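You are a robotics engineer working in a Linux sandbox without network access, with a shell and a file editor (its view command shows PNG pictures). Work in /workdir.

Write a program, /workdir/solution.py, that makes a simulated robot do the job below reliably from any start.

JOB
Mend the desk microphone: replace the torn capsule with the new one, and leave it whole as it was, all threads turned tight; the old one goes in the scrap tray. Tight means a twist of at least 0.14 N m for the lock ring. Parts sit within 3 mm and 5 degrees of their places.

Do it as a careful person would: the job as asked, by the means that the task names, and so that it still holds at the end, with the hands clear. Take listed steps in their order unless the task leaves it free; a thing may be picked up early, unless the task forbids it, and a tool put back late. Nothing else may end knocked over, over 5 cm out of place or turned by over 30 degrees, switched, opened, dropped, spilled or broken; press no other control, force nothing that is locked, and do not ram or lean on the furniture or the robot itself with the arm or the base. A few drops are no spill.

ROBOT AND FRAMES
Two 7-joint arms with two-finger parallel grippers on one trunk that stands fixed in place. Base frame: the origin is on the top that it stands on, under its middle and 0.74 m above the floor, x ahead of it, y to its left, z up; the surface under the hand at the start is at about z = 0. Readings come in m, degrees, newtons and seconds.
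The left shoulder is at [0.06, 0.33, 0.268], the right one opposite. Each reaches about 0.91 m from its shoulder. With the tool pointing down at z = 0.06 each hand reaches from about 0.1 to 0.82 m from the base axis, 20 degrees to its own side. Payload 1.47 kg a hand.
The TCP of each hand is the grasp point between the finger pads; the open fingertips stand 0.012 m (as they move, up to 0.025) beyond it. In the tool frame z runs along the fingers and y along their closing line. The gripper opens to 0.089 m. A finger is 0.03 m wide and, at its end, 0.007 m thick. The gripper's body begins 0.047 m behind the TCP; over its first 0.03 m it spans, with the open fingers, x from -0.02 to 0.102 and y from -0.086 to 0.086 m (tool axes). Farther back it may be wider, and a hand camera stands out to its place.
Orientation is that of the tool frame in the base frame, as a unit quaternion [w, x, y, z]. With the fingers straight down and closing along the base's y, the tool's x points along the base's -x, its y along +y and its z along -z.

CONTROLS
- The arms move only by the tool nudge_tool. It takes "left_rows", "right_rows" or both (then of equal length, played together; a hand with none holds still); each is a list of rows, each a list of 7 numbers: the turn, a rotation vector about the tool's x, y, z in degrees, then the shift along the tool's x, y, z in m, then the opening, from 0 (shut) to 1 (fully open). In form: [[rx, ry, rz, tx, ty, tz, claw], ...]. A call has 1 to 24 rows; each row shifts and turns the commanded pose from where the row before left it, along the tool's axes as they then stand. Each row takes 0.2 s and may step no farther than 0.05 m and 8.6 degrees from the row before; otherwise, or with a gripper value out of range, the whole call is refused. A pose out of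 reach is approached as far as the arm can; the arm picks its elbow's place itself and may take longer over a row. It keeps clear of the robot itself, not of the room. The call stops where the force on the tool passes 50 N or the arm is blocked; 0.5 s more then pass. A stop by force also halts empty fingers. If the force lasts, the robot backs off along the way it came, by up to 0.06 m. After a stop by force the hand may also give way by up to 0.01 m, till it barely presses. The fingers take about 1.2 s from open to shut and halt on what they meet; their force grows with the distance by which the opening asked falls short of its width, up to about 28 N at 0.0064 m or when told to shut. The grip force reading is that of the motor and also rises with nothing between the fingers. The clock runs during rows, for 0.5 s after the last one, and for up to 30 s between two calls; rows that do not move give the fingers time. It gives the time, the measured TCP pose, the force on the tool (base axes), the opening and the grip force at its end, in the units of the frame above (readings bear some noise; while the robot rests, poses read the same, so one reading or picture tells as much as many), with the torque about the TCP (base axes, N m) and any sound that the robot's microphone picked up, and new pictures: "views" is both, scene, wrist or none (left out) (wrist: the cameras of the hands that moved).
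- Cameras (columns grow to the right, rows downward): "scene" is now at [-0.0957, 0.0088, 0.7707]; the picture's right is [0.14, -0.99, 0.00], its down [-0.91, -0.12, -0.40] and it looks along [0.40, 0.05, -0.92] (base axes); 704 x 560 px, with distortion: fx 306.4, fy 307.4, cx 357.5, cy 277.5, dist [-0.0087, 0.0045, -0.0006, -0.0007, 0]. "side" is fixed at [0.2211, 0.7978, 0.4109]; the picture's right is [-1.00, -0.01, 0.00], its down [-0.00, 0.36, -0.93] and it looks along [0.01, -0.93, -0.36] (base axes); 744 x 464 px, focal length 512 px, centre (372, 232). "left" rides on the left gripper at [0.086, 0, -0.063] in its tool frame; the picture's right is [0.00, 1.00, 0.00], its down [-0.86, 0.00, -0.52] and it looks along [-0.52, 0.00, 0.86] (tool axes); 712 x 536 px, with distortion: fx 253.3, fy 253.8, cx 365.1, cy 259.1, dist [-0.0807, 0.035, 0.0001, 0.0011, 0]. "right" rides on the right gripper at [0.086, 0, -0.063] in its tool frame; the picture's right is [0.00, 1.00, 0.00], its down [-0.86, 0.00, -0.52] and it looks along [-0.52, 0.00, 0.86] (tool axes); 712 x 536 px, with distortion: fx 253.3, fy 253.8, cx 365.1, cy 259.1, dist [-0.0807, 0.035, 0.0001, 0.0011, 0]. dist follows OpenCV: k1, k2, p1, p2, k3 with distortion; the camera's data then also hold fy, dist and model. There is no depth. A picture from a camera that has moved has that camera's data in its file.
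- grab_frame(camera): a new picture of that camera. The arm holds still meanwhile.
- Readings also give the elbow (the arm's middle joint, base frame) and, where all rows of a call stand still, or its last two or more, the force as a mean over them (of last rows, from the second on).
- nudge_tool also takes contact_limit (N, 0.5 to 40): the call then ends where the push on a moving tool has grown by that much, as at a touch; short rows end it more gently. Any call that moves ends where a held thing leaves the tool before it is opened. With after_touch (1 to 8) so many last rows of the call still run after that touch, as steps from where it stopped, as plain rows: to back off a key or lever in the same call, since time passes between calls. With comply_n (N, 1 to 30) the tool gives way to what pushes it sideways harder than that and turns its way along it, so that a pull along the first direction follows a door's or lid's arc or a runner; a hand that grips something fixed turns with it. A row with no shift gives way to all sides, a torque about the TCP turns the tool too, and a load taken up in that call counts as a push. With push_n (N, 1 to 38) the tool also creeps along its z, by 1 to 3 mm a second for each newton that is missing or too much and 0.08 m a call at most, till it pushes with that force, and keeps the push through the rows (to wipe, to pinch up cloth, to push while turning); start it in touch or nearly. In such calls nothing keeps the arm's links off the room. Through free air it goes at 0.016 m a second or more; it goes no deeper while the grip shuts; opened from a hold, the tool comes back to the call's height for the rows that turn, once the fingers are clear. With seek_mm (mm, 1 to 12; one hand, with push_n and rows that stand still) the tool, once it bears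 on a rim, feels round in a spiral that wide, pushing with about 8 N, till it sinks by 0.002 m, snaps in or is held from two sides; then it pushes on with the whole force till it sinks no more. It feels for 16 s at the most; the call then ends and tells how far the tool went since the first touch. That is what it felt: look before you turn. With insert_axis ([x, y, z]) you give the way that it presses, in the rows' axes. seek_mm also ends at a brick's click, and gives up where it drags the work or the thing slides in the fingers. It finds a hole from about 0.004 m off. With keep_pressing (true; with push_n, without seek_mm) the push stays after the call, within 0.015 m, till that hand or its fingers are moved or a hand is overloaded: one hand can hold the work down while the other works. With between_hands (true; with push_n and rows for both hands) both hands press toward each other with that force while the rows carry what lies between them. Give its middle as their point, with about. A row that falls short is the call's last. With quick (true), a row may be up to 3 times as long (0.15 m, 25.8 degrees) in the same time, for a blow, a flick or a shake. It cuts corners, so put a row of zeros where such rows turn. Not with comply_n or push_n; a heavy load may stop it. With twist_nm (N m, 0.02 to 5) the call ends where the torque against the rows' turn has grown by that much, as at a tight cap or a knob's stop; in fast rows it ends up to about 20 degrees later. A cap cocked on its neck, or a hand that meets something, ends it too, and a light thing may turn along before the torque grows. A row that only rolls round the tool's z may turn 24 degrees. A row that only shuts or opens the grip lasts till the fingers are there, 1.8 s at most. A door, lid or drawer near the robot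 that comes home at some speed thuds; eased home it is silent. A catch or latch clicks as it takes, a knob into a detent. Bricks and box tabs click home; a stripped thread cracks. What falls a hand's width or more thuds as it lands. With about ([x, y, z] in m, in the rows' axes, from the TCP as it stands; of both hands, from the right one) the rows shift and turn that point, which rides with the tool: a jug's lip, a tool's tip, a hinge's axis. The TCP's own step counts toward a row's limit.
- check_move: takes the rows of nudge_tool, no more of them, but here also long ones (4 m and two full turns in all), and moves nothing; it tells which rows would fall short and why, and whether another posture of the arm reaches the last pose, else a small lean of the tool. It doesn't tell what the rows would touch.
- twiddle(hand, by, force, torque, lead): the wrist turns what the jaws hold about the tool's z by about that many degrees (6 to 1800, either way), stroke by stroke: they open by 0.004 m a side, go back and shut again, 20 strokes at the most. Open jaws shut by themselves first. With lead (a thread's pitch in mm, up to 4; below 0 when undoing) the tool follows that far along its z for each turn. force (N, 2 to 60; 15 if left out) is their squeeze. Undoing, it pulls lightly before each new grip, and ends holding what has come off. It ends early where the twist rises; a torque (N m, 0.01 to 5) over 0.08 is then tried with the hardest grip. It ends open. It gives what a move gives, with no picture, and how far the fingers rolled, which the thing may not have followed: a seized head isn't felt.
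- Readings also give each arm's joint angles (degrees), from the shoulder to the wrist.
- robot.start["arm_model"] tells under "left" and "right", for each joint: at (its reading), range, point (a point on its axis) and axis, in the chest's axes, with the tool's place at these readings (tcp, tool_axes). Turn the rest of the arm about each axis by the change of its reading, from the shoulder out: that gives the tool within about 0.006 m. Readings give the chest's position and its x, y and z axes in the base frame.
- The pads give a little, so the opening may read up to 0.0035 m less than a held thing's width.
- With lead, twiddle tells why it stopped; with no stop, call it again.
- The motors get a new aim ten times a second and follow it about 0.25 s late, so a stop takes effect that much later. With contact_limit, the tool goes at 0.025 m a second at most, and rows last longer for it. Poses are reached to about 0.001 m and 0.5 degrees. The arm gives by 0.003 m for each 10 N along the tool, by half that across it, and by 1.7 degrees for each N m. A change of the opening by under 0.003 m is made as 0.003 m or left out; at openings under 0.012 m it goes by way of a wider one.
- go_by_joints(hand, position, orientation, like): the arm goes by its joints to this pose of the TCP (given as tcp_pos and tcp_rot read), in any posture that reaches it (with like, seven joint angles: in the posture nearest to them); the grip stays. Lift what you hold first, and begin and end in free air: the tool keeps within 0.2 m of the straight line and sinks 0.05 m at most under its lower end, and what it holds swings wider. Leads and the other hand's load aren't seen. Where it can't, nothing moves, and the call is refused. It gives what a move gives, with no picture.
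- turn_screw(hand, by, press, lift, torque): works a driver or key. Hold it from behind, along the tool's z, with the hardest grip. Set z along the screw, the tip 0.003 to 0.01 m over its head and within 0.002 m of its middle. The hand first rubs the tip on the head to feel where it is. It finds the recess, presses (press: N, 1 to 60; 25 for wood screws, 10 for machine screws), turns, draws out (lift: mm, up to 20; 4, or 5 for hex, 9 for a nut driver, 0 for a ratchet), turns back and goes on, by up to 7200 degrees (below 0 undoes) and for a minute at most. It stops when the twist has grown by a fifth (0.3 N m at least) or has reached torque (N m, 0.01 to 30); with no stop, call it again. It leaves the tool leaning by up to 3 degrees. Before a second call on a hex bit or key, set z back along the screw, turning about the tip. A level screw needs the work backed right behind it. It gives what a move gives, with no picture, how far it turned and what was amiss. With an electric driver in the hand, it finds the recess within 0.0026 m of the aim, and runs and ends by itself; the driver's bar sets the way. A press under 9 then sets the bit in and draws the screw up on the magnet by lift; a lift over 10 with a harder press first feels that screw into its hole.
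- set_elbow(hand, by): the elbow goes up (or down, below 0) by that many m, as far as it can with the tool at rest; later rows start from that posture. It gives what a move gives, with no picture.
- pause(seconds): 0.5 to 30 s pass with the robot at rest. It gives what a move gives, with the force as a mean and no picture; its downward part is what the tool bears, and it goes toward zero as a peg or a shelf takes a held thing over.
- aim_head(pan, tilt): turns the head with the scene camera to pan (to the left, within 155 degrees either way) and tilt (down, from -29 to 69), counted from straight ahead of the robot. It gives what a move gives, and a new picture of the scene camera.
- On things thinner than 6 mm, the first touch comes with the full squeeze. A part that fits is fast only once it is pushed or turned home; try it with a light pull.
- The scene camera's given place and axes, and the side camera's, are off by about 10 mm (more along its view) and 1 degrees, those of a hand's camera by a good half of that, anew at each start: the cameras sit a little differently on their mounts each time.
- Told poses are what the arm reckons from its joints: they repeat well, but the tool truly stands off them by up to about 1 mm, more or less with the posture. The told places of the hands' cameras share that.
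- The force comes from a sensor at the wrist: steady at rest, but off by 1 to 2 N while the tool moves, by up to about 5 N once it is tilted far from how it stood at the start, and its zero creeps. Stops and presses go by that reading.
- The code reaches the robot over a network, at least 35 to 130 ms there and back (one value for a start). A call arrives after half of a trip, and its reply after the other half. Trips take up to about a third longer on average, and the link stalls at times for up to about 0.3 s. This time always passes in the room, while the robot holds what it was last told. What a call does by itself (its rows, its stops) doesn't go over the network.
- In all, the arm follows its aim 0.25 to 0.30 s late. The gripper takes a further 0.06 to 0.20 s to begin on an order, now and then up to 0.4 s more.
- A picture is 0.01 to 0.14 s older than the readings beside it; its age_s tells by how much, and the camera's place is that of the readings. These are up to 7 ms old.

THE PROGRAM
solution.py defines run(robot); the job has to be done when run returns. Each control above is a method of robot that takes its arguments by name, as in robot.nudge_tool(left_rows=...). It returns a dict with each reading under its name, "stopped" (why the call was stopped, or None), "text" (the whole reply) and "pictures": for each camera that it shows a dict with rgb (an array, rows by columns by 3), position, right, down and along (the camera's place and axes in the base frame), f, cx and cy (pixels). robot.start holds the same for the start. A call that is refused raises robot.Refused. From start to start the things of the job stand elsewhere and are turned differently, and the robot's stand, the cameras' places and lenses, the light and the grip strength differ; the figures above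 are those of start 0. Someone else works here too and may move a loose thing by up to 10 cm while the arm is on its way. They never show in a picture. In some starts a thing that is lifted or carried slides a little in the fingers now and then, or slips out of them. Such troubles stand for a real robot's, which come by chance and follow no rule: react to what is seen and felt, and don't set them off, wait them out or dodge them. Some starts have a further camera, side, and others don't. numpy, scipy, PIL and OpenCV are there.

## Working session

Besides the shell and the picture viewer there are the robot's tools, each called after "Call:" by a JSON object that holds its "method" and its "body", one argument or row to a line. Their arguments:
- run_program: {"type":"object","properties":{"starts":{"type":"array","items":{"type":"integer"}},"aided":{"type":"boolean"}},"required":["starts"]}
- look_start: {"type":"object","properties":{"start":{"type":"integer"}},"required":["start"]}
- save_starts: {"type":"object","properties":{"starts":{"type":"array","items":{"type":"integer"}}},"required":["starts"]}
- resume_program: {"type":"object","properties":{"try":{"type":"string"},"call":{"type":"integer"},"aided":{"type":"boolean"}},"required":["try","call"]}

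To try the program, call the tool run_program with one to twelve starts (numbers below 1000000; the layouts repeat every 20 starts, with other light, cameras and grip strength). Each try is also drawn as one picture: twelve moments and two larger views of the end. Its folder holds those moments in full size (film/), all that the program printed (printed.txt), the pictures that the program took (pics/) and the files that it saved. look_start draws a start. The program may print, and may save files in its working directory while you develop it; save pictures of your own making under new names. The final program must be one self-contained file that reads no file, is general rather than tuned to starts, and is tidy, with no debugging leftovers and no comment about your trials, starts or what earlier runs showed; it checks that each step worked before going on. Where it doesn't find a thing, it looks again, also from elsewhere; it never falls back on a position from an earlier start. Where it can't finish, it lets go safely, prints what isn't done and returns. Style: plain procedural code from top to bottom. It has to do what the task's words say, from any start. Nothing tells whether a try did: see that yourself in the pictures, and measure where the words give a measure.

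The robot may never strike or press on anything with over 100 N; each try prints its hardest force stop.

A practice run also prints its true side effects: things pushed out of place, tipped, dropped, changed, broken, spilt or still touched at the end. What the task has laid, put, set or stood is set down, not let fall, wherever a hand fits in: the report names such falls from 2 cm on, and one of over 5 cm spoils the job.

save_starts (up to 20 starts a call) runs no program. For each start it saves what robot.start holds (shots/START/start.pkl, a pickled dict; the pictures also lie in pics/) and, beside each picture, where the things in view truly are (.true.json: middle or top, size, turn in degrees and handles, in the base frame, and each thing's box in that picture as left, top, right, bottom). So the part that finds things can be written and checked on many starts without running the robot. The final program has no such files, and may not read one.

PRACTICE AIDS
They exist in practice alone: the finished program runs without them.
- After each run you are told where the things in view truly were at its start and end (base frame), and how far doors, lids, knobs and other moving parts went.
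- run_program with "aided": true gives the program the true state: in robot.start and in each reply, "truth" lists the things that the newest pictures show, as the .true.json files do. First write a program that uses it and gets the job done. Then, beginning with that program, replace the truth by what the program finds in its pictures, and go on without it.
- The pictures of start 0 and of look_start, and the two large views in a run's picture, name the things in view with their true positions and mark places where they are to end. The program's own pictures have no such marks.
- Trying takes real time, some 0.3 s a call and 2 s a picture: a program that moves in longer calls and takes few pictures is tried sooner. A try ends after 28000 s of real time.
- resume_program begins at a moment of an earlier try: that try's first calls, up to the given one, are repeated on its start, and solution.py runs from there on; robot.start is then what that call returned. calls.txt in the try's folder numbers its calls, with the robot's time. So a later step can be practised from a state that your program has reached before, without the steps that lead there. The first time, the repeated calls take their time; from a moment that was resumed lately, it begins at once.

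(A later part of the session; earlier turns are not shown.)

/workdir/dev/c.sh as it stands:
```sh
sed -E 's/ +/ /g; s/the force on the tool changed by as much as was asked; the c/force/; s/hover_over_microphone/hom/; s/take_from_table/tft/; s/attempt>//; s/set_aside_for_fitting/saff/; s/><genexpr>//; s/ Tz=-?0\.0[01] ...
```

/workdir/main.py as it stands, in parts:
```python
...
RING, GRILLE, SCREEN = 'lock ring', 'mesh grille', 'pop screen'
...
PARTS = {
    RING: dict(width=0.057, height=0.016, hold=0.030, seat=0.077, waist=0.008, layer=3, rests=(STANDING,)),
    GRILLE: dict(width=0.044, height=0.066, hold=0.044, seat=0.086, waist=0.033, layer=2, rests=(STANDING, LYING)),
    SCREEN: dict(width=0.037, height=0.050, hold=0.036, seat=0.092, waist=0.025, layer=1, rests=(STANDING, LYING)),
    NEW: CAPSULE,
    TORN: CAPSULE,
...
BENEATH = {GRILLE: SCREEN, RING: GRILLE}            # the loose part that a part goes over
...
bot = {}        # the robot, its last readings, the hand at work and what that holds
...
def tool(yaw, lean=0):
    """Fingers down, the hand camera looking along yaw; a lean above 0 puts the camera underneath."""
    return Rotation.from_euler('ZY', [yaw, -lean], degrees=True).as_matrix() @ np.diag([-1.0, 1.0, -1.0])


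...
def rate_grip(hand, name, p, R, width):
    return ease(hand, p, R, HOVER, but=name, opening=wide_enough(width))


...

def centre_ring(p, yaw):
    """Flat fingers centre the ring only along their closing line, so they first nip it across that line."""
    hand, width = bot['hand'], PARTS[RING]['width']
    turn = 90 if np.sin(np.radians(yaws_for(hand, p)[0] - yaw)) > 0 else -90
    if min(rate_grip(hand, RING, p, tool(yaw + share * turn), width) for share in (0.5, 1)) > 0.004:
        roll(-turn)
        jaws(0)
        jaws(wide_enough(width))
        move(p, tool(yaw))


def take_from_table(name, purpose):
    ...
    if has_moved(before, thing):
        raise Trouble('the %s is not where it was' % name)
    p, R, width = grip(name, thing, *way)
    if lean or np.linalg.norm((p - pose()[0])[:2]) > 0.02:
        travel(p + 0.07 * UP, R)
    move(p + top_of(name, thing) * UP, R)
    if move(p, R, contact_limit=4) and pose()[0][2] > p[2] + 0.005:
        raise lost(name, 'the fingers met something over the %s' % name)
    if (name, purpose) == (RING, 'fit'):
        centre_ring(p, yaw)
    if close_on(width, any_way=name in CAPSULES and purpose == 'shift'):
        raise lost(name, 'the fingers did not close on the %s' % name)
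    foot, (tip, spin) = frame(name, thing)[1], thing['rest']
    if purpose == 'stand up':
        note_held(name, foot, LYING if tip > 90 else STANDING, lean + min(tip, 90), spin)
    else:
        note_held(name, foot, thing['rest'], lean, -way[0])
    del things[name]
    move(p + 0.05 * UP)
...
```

```bash
cd /workdir && python3 - <<'EOF'
s = open('main.py').read()
def rep(a, b):
    global s
    assert s.count(a) == 1, (s.count(a), a)
    s = s.replace(a, b)
rep('''def centre_ring(p, yaw):
    """Flat fingers centre the ring only along their closing line, so they first nip it across that line."""
    hand, width = bot['hand'], PARTS[RING]['width']
''', '''def centre_part(name, p, yaw):
    """Flat fingers centre a round part only along their closing line, so they first nip it across that line."""
    hand, width = bot['hand'], PARTS[name]['width']
''')
rep("rate_grip(hand, RING, p, tool(yaw + share * turn), width)", "rate_grip(hand, name, p, tool(yaw + share * turn), width)")
rep('''    if (name, purpose) == (RING, 'fit'):
        centre_ring(p, yaw)
''', '''    if name in BENEATH and purpose == 'fit':
        centre_part(name, p, yaw)
''')
open('main.py', 'w').write(s)
EOF
grep -vE "^[0-9]" runs/049_start216/log.txt | tail -9 | cut -c1-120; tail -22 runs/049_start202/log.txt | bash dev/c.sh 130; for r in runs/049*; do grep "tighten>roll" $r/log.txt | tail -1 | sed -E 's/.*Tz=/Tz=/' | tr '\n' ' '; done; python3 dev/ringstat.py 49 'lock ring' | sed -E 's/ +/ /g; s/held.*off//'
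```

```text
MISSEEN lock ring err -48.9 12.3 yaw 0.0  score 0.31 truth [0.386, -0.227, 0.008] tilt 0
Could not screw the lock ring tight yet: the lock ring is not where it was.
    SEEN lock ring err 0.2 -0.5 yaw 0.0  score 0.33 truth [0.389, -0.228, 0.008] tilt 0
Could not screw the lock ring tight yet: the lock ring is not where it was.
    SEEN lock ring err 1.5 -1.2 yaw 0.0  score 0.34 truth [0.389, -0.228, 0.008] tilt 0
    SEEN microphone body err -0.9 -0.5 yaw 0.0  score 0.31 truth [0.209, -0.119, 0.053] tilt 0
    HELD lock ring centre in tool [ 0.3  0.1 22.7] tilt 0 yaw-hand 134
The microphone is mended.
END calls 315 clock 515 cpu 24
263 [458] r fit>tighten>grip_ring>jaws p=[ 0.177 -0.0026 0.1089] y=100 op=0.0769 
264 [462] r fit>tighten>grip_ring>roll p=[ 0.1774 -0.0033 0.1082] y=40 op=0.0769 
265 [463] r fit>tighten>grip_ring>move p=[ 0.1784 -0.0033 0.1095] y=40 op=0.0769 
266 [466] r grip_ring>close_on_microphone>close_on>jaws p=[ 0.1783 -0.0031 0.1096] y=40 op=0.0568 
267 [470] r fit>tighten>turn_ring>roll twist_nm=0.12 p=[ 0.1783 -0.0032 0.1092] y=-127 Tz=-0.17 op=0.0568 STOP the torque grew by 
268 [471] r fit>tighten>grip_ring>jaws p=[ 0.1783 -0.0032 0.1091] y=-126 op=0.0769 
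269 [473] r fit>tighten>grip_ring>roll p=[ 0.1777 -0.0033 0.1086] y=40 op=0.0769 
270 [474] r fit>tighten>grip_ring>move p=[ 0.1789 -0.0032 0.109 ] y=40 op=0.0769 
271 [476] r grip_ring>close_on_microphone>close_on>jaws p=[ 0.1787 -0.003 0.1092] y=40 op=0.0561 
272 [477] r fit>tighten>roll p=[ 0.1787 -0.003 0.1092] y=39 Tz=0.19 op=0.0561 
273 [478] r fit>tighten>roll p=[ 0.1787 -0.003 0.1092] y=37 Tz=0.19 op=0.0561 
274 [479] r fit>tighten>roll p=[ 0.1787 -0.003 0.1092] y=35 Tz=0.21 op=0.0561 
275 [480] r fit>tighten>jaws p=[ 0.1787 -0.003 0.1091] y=34 op=0.0772 
276 [482] r fit>is_seated>move p=[ 0.1784 -0.003 0.1961] y=34 op=0.0772 
277 [484] r fit>is_seated>jaws p=[ 0.1783 -0.0028 0.1959] y=34 op=0.0 
278 [486] r fit>is_seated>move contact_limit=2 p=[ 0.1783 -0.0027 0.1761] y=34 op=0.0 STOP force 
279 [487] r fit>rise>move p=[ 0.178 -0.0038 0.215 ] y=34 op=0.0 
280 [489] r clear_hand>draw_back>jaws p=[ 0.1782 -0.0027 0.2151] y=34 op=0.0201 
281 [489] r clear_hand>draw_back>rise>move p=[ 0.1779 -0.0033 0.2404] y=34 op=0.0201 
282 [493] r clear_hand>raise_arm>travel>swing p=[ 0.2949 -0.221 0.6007] y=-155 op=0.0201 
The microphone is mended.
END calls 282 clock 493 cpu 20
Tz=0.21 op=0.0568   Tz=0.21 op=0.0561   Tz=0.21 op=0.0564   Tz=0.21 op=0.0564   Tz=0.21 op=0.0559   Tz=0.22 op=0.0559   Tz=0.21 op=0.0563   Tz=0.22 op=0.0568   Tz=0.21 op=0.057   Tz=0.23 op=0.0568   049_start201 L 1  [1.2 0.7] z [109]
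049_start202 L 2  [-1.2 -0.2] z [118, 109]
049_start203 L 3  [ 0.8 -1.1] z [116, 108]
049_start209 L 9  [0.3 0.2] z [110]
049_start211 L 11  [-0.8 1.8] z [116, 110]
049_start213 L 13  [0.9 0.7] z [110]
049_start215 L 15  [ 0.3 -1.2] z [115, 110]
049_start216 L 16  [0.6 0. ] z [116, 110]
049_start288 L 8  [-0.5 0. ] z [118, 107]
049_start308 L 8  [ 0.5 -0. ] z [110]
```

```bash
cd /workdir && wc -l main.py && ls dev runs | head -120
```

```text
1503 main.py
dev:
__pycache__
base.py
big.py
brief.py
c.sh
data.py
heldring.py
kin.py
layouts.py
main_v1.py
main_v2.py
main_v3.py
main_v4.py
main_v5.py
main_v6.py
main_v7.py
main_v8.py
many.sh
mc.py
mock.py
mont.py
reg.py
reg2.py
ringstat.py
ringtest.py
sol_dev.py
tab.py
vis.py
wrap.py

runs:
002_start0
003_start0
004_start0
005_start0
006_start0
007_start0
008_start0
009_start0
010_start0
011_start0
012_start0
013_start0
014_start0
015_start0
016_start0
017_start0
018_start0
019_start0
020_start0
021_start0
025_start0
026_start10
026_start7
026_start8
027_start2
028_start20
028_start21
028_start22
028_start23
028_start24
028_start25
028_start26
028_start27
028_start28
028_start29
029_start30
029_start31
029_start32
029_start33
029_start34
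029_start35
029_start36
029_start37
029_start38
029_start39
030_start40
030_start41
030_start45
030_start52
031_start42
031_start43
031_start44
031_start46
031_start47
031_start48
031_start49
031_start50
031_start51
031_start53
031_start54
031_start72
032_start50
033_start48
034_start48
035_start55
035_start56
036_start57
036_start58
036_start59
036_start60
036_start61
036_start62
036_start63
036_start64
036_start65
036_start66
036_start67
036_start68
037_start106
037_start119
037_start70
037_start71
037_start74
037_start77
037_start78
037_start79
037_start86
037_start88
```

```bash
cd /workdir && sed -n 1,520p main.py
```

```text
"""Mend the desk microphone: take it apart, scrap the torn capsule, fit the new one, close it again."""
from contextlib import suppress

import cv2
import numpy as np
from scipy.optimize import least_squares
from scipy.spatial.transform import Rotation

RING, GRILLE, SCREEN = 'lock ring', 'mesh grille', 'pop screen'
NEW, TORN = 'new capsule', 'torn capsule'
MIC, BLADE, TRAY, LEAFLET = 'microphone body', 'contact blade', 'scrap tray', 'microphone leaflet'

# How a part rests: how far its axis is tipped toward its yaw, and how far it is spun about that axis.
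STANDING, LYING, ON_EDGE, UPSIDE_DOWN = (0, 0), (90, 90), (80, 0), (180, 0)

# Sizes in m. hold: the TCP over the part's foot in a grip from above. seat: the foot's height on the
# microphone. waist: how far from its foot a tipped part is taken; its pos lies under that point.
# layer: how many parts go onto the microphone before it. rests: those that a picture tells apart.
CAPSULE = dict(width=0.028, height=0.038, hold=0.037, seat=0.098, waist=0.024, layer=0,
               rests=(STANDING, LYING, ON_EDGE))
PARTS = {
    RING: dict(width=0.057, height=0.016, hold=0.030, seat=0.077, waist=0.008, layer=3, rests=(STANDING,)),
    GRILLE: dict(width=0.044, height=0.066, hold=0.044, seat=0.086, waist=0.033, layer=2, rests=(STANDING, LYING)),
    SCREEN: dict(width=0.037, height=0.050, hold=0.036, seat=0.092, waist=0.025, layer=1, rests=(STANDING, LYING)),
    NEW: CAPSULE,
    TORN: CAPSULE,
}
CAPSULES = (NEW, TORN)
BENEATH = {GRILLE: SCREEN, RING: GRILLE}            # the loose part that a part goes over
CAPSULE_THICKNESS = 0.012
TRAY_SIZE, TRAY_FLOOR = np.array([0.12, 0.09, 0.025]), 0.003
BASE_TOP = 0.015                    # of the microphone's domed base, half way out
PITCH = 0.001
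THREAD_LENGTH = 0.003
TIGHT = 0.21                        # N m, half as much again as the job asks for
FULL_OPENING = 0.089
HOVER = 0.215                       # TCP height for a look from over the microphone
CARRY = 0.24                        # TCP height at which a held part clears it, even if it has slid down
HIGH = 0.3                          # TCP height for a wide look
CLOSE = 0.175                       # TCP height for a close look at the capsule's seat
LEAN_TO_STAND_UP = -55              # a part taken at this lean can be given a quarter turn
UP = np.array([0.0, 0.0, 1.0])
WORK_MIDDLE, WORK_REACH = np.array([0.28, 0, 0]), np.array([0.38, 0.55])    # where things are looked for
SIDE = {'right': 1, 'left': -1}
READY = np.array([25.0, -15, 0, 64, 0, 131, 0])     # joint angles: the hand high up, the table in plain view
IDLE = np.array([70.0, -10, 0, 45, 0, 70, 0])       # joint angles: out of the other arm's way

bot = {}        # the robot, its last readings, the hand at work and what that holds
things = {}     # what is on the table: name -> pos (on what bears it), yaw, rest
stack = []      # the parts that are on the microphone, the innermost first


class Trouble(Exception):
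    """A step did not work out."""


def lost(name, why):
    """The trouble that a thing is not where it was taken to be; it will be searched for."""
    things[name]['lost'] = True
    bot['missed'].setdefault(name, []).append(things[name]['pos'])
    return Trouble(why)


def thing_at(pos, yaw=0, rest=STANDING):
    return dict(pos=pos, yaw=yaw, rest=rest)


def is_tipped(thing):
    return thing['rest'] in (LYING, ON_EDGE)


def is_round(name, thing):
    return name in (MIC, RING, GRILLE, SCREEN) and not is_tipped(thing)


def top_of(name, thing):
    return thing['pos'][2] + PARTS[name]['width' if is_tipped(thing) else 'height']


def upright_width(name):
    """What the fingers meet when they hold a part as it is fitted."""
    return CAPSULE_THICKNESS if name in CAPSULES else PARTS[name]['width']


# ---------------------------------------------------------------- geometry

def heading(yaw):
    return np.array([np.cos(np.radians(yaw)), np.sin(np.radians(yaw)), 0.0])


def bearing(vector):
    return np.degrees(np.arctan2(vector[1], vector[0]))


def tool(yaw, lean=0):
    """Fingers down, the hand camera looking along yaw; a lean above 0 puts the camera underneath."""
    return Rotation.from_euler('ZY', [yaw, -lean], degrees=True).as_matrix() @ np.diag([-1.0, 1.0, -1.0])


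def yaw_of(R):
    return bearing(np.cross(R[:, 1], UP))


def at_height(p, z):
    return np.array([p[0], p[1], z])


def fingertip(opening):
    """How far the fingertips stand beyond the TCP."""
    return np.sqrt(0.055 ** 2 - (opening / 2 - 0.009) ** 2) - 0.030


def other(hand):
    return 'left' if hand == 'right' else 'right'


def shoulder(hand):
    return at_height(bot['arms'][hand]['point'][0], 0)


def chain(hand, q):
    """Points on the joints' axes, those axes, and the tool's pose, for the joint angles q."""
    arm = bot['arms'][hand]
    turns = Rotation.from_rotvec(arm['axis'] * (q - arm['at'])[:, None], degrees=True).as_matrix()
    R, shift, points, axes = np.eye(3), np.zeros(3), [], []
    for turn, axis, point in zip(turns, arm['axis'], arm['point']):
        points.append(R @ point + shift)
        axes.append(R @ axis)
        shift = shift + R @ (point - turn @ point)
        R = R @ turn
    return np.array(points), np.array(axes), R @ arm['tcp'] + shift, R @ arm['tool_axes'].T


def posture(hand, p, R, q=None):
    """Joint angles for a tool pose, near q or else with the elbow up; None if out of reach."""
    if q is None:
        way = bearing(p - shoulder(hand))
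        roll = (way - yaw_of(R)) % 360 - 180
        q = np.array([SIDE[hand] * way, 0, 0, 120, 0, 60, SIDE[hand] * roll])
    low, high = bot['arms'][hand]['range'].T
    willing = np.array([1, 1, 0.03, 1, 1, 1, 1])
    for _ in range(20):
        points, axes, p_now, R_now = chain(hand, q)
        error = np.r_[p - p_now, 0.2 * Rotation.from_matrix(R @ R_now.T).as_rotvec()]
        if np.linalg.norm(error) < 0.0005:
            return q
        J = np.vstack([np.cross(axes, p_now - points).T, 0.2 * axes.T]) * willing
        step = willing * np.degrees(J.T @ np.linalg.solve(J @ J.T + 1e-4 * np.eye(6), error))
        q = np.clip(q + step / max(1, np.abs(step).max() / 30), low + 3, high - 3)
    return None


# ---------------------------------------------------------------- what is in the way

def shoulder_posts(hand, turn):
    """An arm's column and the housing on its inner side, with the margin that the robot keeps from itself."""
    base = shoulder(hand)
    bulge = base + 0.07 * heading(SIDE[hand] * (turn + 90))
    return [(*base[:2], 0.08, 0, 0.35), (*bulge[:2], 0.07, 0.19, 0.37)]


def thing_posts(name):
    """A thing as upright cylinders: x, y, radius, bottom, top."""
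    thing = things[name]
    pos = thing['pos']
    if name == MIC:
        return [(*pos[:2], 0.066, 0, 0.012), (*pos[:2], 0.029, 0, 0.152)]
    along, across = heading(thing['yaw']), heading(thing['yaw'] + 90)
    if name == TRAY:
        return [(*(pos + a * along + b * across)[:2], 0.028, 0, 0.025)
                for a in (-0.04, 0, 0.04) for b in (-0.025, 0.025)]
    if name == LEAFLET:
        return [(*(pos + a * along + b * across)[:2], 0.03, 0, min(0.27, 1.73 * b + 0.03))
                for a in np.linspace(-0.19, 0.19, 11) for b in (0.025, 0.06, 0.095, 0.13, 0.165)]
    part = PARTS[name]
    radius = np.hypot(part['width'] / 2, part['waist'] * is_tipped(thing))
    return [(*pos[:2], radius, 0, top_of(name, thing))]


def posts(hand, but=None):
    """All that a hand has to keep clear of: the mast, the resting arm and the things on the table."""
    found = [(0, 0, 0.04, 0, 0.12), (-0.025, 0, 0.035, 0, 0.2), (-0.05, 0, 0.035, 0, 0.35), (-0.09, 0, 0.05, 0, 0.9)]
    found += shoulder_posts(other(hand), IDLE[0]) + [(*shoulder(other(hand))[:2], 0.085, 0.35, 0.62)]
    for name in things:
        if name != but:
            found += thing_posts(name)
    return found


def clearance(hand, q, obstacles, opening, load=None):
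    """The least gap between the obstacles and the hand with its load, the wrist and the forearm."""
    points, _, p, R = chain(hand, q)
    finger, knuckle = opening / 2 + 0.004, opening / 2 + 0.024
    balls = [(x, s * y, z, r) for s in (-1, 1) for x, y, z, r in (
        (0.007, finger, 0.006, 0.01), (-0.007, finger, 0.006, 0.01), (0, knuckle, -0.03, 0.018),
        (0, 0.025, -0.085, 0.038))]
    balls += [(0.08, 0, -0.07, 0.022), (0.05, 0, -0.11, 0.02), (0, 0, -0.14, 0.042), (0, 0, -0.19, 0.045),
              (0, 0, -0.25, 0.047)]
    if load:
        balls += [(0, 0, 0.018, 0.03), (0, 0, PARTS[load['name']]['hold'], 0.025)]
    balls = np.array(balls)
    forearm = points[5] + np.outer([0, 0.25, 0.5], points[3] - points[5])
    centres = np.vstack([p + balls[:, :3] @ R.T, forearm])
    radii = np.r_[balls[:, 3], 0.065, 0.055, 0.055]
    post = np.array(obstacles + shoulder_posts(hand, q[0]))
    aside = np.linalg.norm(centres[:, None, :2] - post[:, :2], axis=2) - post[:, 2]
    beyond = np.maximum(post[:, 3] - centres[:, 2:], centres[:, 2:] - post[:, 4])
    gap = np.hypot(np.maximum(aside, 0), np.maximum(beyond, 0)) + np.minimum(np.maximum(aside, beyond), 0)
    walls = np.minimum(0.66 - centres[:, 0], 0.62 - np.abs(centres[:, 1]))
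    return (np.minimum(gap.min(axis=1), walls) - radii).min()


def has_failed(hand, p, R, within=0.02):
    """Whether a hand was held up before on its way to about this pose, within so much of its height."""
    return any(who == hand and (np.abs(p - p_bad) < [0.04, 0.04, within]).all() and np.trace(R.T @ R_bad) > 2.5
               for who, p_bad, R_bad in bot['failed'])


def ease(hand, p, R, top, but=None, opening=0.07):
    """How freely a hand comes straight down from top to a pose: up to 0.03, below 0 if it can't."""
    obstacles = posts(hand, but)
    low, high = bot['arms'][hand]['range'].T
    q, worst = None, 0.002 if has_failed(hand, p, R, 0.1) else 0.03
    for z in np.linspace(top, p[2], 3):
        q = posture(hand, at_height(p, z), R, q)
        if q is None:
            return -1
        slack = min((q - low).min(), (high - q).min(), abs(q[5]) - 6, q[3] - 30)
        worst = min(worst, clearance(hand, q, obstacles, opening), 0.002 * (slack - 3))
        if worst < 0:
            break
    return worst


def easiest(options, rate, enough=0.018):
    """The first option that is rated enough, else the best that can be done at all, else None."""
    best, best_rating = None, 0
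    for option in options:
        rating = rate(option)
        if rating >= enough:
            return option
        if rating > best_rating:
            best, best_rating = option, rating
    return best


def yaws_for(hand, p, step=30):
    """Yaws of a hand over p, those first that leave its wrist the most play."""
    middle = bearing(p - shoulder(hand)) + 180
    return [middle + turn for turn in sorted(range(-150, 151, step), key=abs)]


def bare_spots(hand, near, but=None):
    """Places on the table with room around them, in the hand's good reach, the nearest first."""
    spots = np.array([(x, y, 0) for x in np.arange(0.08, 0.56, 0.03) for y in np.arange(-0.27, 0.28, 0.03)])
    post = np.array([post for post in posts(hand, but) + shoulder_posts(hand, 0) if post[3] < 0.1])
    room = (np.linalg.norm(spots[:, None, :2] - post[:, :2], axis=2) - post[:, 2]).min(axis=1)
    reach = np.linalg.norm(spots - shoulder(hand), axis=1)
    room = np.minimum(room, np.linalg.norm(spots - shoulder(other(hand)), axis=1) - 0.15)
    cost = np.linalg.norm(spots - near, axis=1) + 10 * np.maximum(0, 0.07 - room) + np.maximum(0, 0.2 - spots[:, 0])
    return [spots[i] for i in np.argsort(cost) if room[i] > 0.045 and 0.26 < reach[i] < 0.62]


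# ---------------------------------------------------------------- moving

def reading(name):
    return np.array(bot['reply'][bot['hand'] + '_' + name], float)


def pose():
    w, x, y, z = reading('tcp_rot')
    return reading('tcp_pos'), Rotation.from_quat([x, y, z, w]).as_matrix()


def may_be_on_microphone(name, place):
    """Whether a part that was last over this place can have fallen onto its seat."""
    return name in PARTS and PARTS[name]['layer'] == len(stack) and np.linalg.norm(place - things[MIC]['pos']) < 0.02


def check_hold():
    """Notice when the held part is gone. A capsule may merely have turned in the fingers."""
    held, gone = bot['held'], 'left the tool' in str(bot['reply']['stopped'])
    if not held or not gone and reading('opening') > held['width'] - 0.004:
        return
    if held['name'] in CAPSULES:
        bot['reply'] = bot['robot'].pause(seconds=1.5)
        held['width'] = float(reading('opening'))
        if held['width'] > 0.004:
            return
    name, below = held['name'], at_height(pose()[0], 0)
    bot['held'] = None
    bot['fallen'].add(name)
    if may_be_on_microphone(name, below):
        stack.append(name)
    else:
        things[name] = dict(thing_at(below), lost=True)
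    raise Trouble('the %s slipped out of the fingers' % name)


def act(control, **arguments):
    """Call a control and keep its readings."""
    reply = bot['reply'] = getattr(bot['robot'], control)(**arguments)
    bot['snapped'] |= 'snap' in reply['text'].partition('heard:')[2]
    check_hold()
    return reply


def nudge(rows, **options):
    """Play rows (turn and shift) with the present grip; tells why they were stopped, if they were."""
    rows = [[*map(float, row), bot['claw'][bot['hand']]] for row in rows]
    for first in range(0, len(rows), 24):
        stopped = act('nudge_tool', **{bot['hand'] + '_rows': rows[first:first + 24]}, **options)['stopped']
        if stopped:
            return stopped
    return None


def stay(rows, **options):
    return nudge([[0] * 6] * rows, **options)


def held_up(p, R):
    """The trouble that the arm did not get to a pose; other poses will be preferred from now on."""
    bot['failed'].append((bot['hand'], p, R))
    return Trouble('the %s arm was held up on its way' % bot['hand'])


def move(p, R=None, step=0.04, tries=2, **options):
    """Go straight to a pose. With a contact limit, tells whether a touch ended the move."""
    p0, R0 = pose()
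    R = R0 if R is None else R
    turn = Rotation.from_matrix(R0.T @ R).as_rotvec(degrees=True)
    count = int(max(np.linalg.norm(p - p0) / step, np.linalg.norm(turn) / 8)) + 1
    turned = R0 @ Rotation.from_rotvec(np.outer(np.arange(count), turn) / count, degrees=True).as_matrix()
    stopped = nudge([[*turn / count, *R_row.T @ (p - p0) / count] for R_row in turned], **options)
    if stopped and options:
        return True
    if not stopped and np.linalg.norm(pose()[0] - p) < 0.004:
        return False
    if stopped or tries == 1:
        raise held_up(p, R)
    return move(p, R, step, tries - 1, **options)


def rise(z):
    p = pose()[0]
    if p[2] < z - 0.005:
        move(at_height(p, z))


def roll(degrees, lead=0.0, step=20, **options):
    count = int(np.ceil(abs(degrees) / step))
    return nudge([[0, 0, degrees / count, 0, 0, lead * degrees / 360 / count]] * count, **options)


def jaws(opening, **options):
    """Open or shut the fingers; gives the opening that they come to."""
    bot['claw'][bot['hand']] = float(min(1.0, opening / FULL_OPENING))
    stay(1, **options)
    return float(reading('opening'))


def swing(q, halvings=3):
    """Go by the joints to the posture q, in shorter hops if need be. Tells whether the arm found a way."""
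    p, R = chain(bot['hand'], q)[2:]
    x, y, z, w = Rotation.from_matrix(R).as_quat()
    try:
        act('go_by_joints', hand=bot['hand'], position=p.tolist(), orientation=[w, x, y, z], like=q.tolist())
    except bot['robot'].Refused:
        return halvings > 0 and swing((reading('joint angles') + q) / 2, halvings - 1) and swing(q, halvings - 1)
    return np.linalg.norm(pose()[0] - p) < 0.01


def routes(hand, q, p, R, near):
    """Ways from the posture q to a pose, as a height to rise to and the postures to pass; low ones first."""
    p0, R0 = chain(hand, q)[2:]
    goal = posture(hand, p, R, near)
    if goal is None:
        return
    for height in (0, 0.14, HOVER, CARRY, HIGH):
        first = posture(hand, at_height(p0, max(p0[2], height)), R0, q)
        last = posture(hand, at_height(p, max(p[2], height)), R, goal)
        if first is None or last is None:
            continue
        yield height, [first, last]
        middle = (first + last) / 2
        p_mid, R_mid = chain(hand, middle)[2:]
        inward = heading(bearing(shoulder(hand) - p_mid))
        shifts = (0.05 * UP, 0.1 * inward, 0.1 * inward + 0.08 * UP, 0.2 * inward, -0.08 * inward)
        by_ways = [posture(hand, p_mid + shift, R_mid, middle) for shift in shifts]
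        by_ways += [posture(hand, chain(hand, end)[2] + 0.15 * heading(0), chain(hand, end)[3], end)
                    for end in (first, last)]
        for by_way in by_ways + [READY] * (height == HIGH):
            if by_way is not None:
                yield height, [first, by_way, last]


def travel(p, R, near=None):
    """Take the hand through free air to a pose, by a route that keeps clear of everything."""
    hand = bot['hand']
    obstacles, opening = posts(hand) + [(0, 0, 2, -1, 0)], float(reading('opening'))

    def rate(route):
        stops = route[1]
        gap = min(clearance(hand, a + (b - a) * part, obstacles, opening, bot['held'])
                  for a, b in zip(stops, stops[1:]) for part in np.linspace(0, 1, 13))
        failures = sum(has_failed(hand, *chain(hand, stop)[2:]) for stop in stops)
        return (gap - least) / 10 ** failures

    q = reading('joint angles')
    least = min(0, clearance(hand, q, obstacles, opening, bot['held'])) - 0.004
    route = easiest(routes(hand, q, p, R, near), rate, enough=0.014 - least)
    if route is None:
        raise held_up(p, R)
    rise(route[0])
    for stop in route[1][1:]:
        if not swing(stop):
            raise held_up(*chain(hand, stop)[2:])
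    if route[0] > p[2]:
        move(p, R)


def raise_arm(hand, q=READY):
    """Raise an arm over its own shoulder."""
    bot['hand'] = hand
    if pose()[0][2] < 0.55:
        travel(*chain(hand, READY)[2:], READY)
    if np.abs(reading('joint angles') - q).max() > 10 and not swing(q):
        raise Trouble('the %s arm cannot be raised' % hand)


def take_over(hand):
    """Put a hand to work; the other one rests with its shoulder housing turned away from the table."""
    if bot['working'] != hand:
        raise_arm(other(hand))
        raise_arm(hand)
        raise_arm(other(hand), IDLE)
    bot['hand'] = bot['working'] = hand


def use(hand):
    take_over(hand)
    if hand not in bot['mounts']:
        calibrate()


# ---------------------------------------------------------------- seeing

def cylinder(radius, bottom, top, count=40):
    return np.array([radius * heading(yaw) + z * UP for yaw in np.arange(count) * 360 / count for z in (bottom, top)])


def box(x, y, z):
    return np.array([(a, b, c) for a in x for b in y for c in z])


def shapes():
    """Each thing, upright and along x, as convex solids with their looks; earlier solids hide later ones.
    Some parts show other sides when they rest otherwise."""
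    disc = cylinder(0.0133, -0.0055, 0.0055, 24)[:, [0, 2, 1]] + 0.024 * UP
    block = box((-0.01, 0.01), (-0.006, 0.006), (0, 0.0105))
    sheet = np.vstack([box((-0.21, 0.21), (0,), (0,)), box((-0.21, 0.21), (0.153,), (0.265,))])
    return {MIC: [(None, cylinder(0.031, 0.02, 0.152, 12)), ('dark', cylinder(0.0657, 0, 0.009, 90))],
            TRAY: [('red', box(*np.outer(TRAY_SIZE[:2] / 2, (-1, 1)), (0, TRAY_SIZE[2])))],
            LEAFLET: [('pale', sheet)],
            RING: [('steel', cylinder(0.0285, 0, 0.016))],
            GRILLE: [('mesh', cylinder(0.02, 0.061, 0.062)), (None, cylinder(0.023, 0, 0.06))],
            (GRILLE, LYING): [('wires', cylinder(0.022, 0.003, 0.063))],
            SCREEN: [('orange', cylinder(0.0185, 0.002, 0.05))],
            NEW: [('gold', disc), (None, block)],
            (NEW, LYING): [('pale', block[block[:, 1] > 0]), ('gold', disc)],
            (NEW, ON_EDGE): [('pale', block[block[:, 0] < 0]), ('gold', disc)],
            TORN: [('olive', disc), ('olive', block)],
            BLADE: [('gold', box((-0.005, 0.005), (-0.0015, 0.0015), (0, 0.008)))]}


SHAPES = shapes()
CLEAR_ENOUGH = {MIC: 0.13, TRAY: 0.25, LEAFLET: 0.25, RING: 0.15, GRILLE: 0.1, SCREEN: 0.25, NEW: 0.2, TORN: 0.2}
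CLEAR_GRILLE_TOP = 0.22             # only a standing grille shows its lattice top so clearly
CLEAR_HELD_RING = 0.05              # the fingers hide much of it


def frame(name, thing):
    """How a thing is turned as it rests, and where its foot is."""
    turn = Rotation.from_euler('ZYZ', [thing['yaw'] or 0, *thing['rest']], degrees=True).as_matrix()
    if thing['rest'] == STANDING:
        return turn, thing['pos']
    lowest = min((points @ turn[2]).min() for _, points in SHAPES[name])
    return turn, thing['pos'] - at_height(turn[:, 2] * PARTS[name]['waist'], lowest)


def solids(name, thing):
    turn, foot = frame(name, thing)
    return [(look, points @ turn.T + foot) for look, points in SHAPES.get((name, thing['rest']), SHAPES[name])]


def hand_solids():
    """The fingers and the body of the hand at work."""
    p, R = pose()
    gap = reading('opening') / 2 - 0.005
    parts = [box((-0.02, 0.02), (side * gap, side * (gap + 0.03)), (-0.04, 0.027)) for side in (-1, 1)]
    parts.append(box((-0.03, 0.03), (-0.1, 0.1), (-0.045, -0.015)))
    return [p + part @ R.T for part in parts]


def held_solids():
    held, (p, R) = bot['held'], pose()
    return [p + cylinder(PARTS[held['name']]['width'] / 2, 0, held['anchor'][2] + 0.002) @ R.T] if held else []


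def robot_solids():
    """The mast and the arms' columns."""
    mast = [cylinder(0.045, 0, 0.05), box((-0.04, 0.035), (-0.022, 0.022), (0, 0.19))]
    return mast + [shoulder(hand) + cylinder(0.055, 0, 0.27) for hand in SIDE]


def upper_arm_solids():
    joints = [chain(hand, np.array(bot['reply'][hand + '_joint angles']))[0] for hand in SIDE]
    return [np.vstack([points[i] + cylinder(0.06, -0.04, 0.04) for i in (1, 3)]) for points in joints]
```

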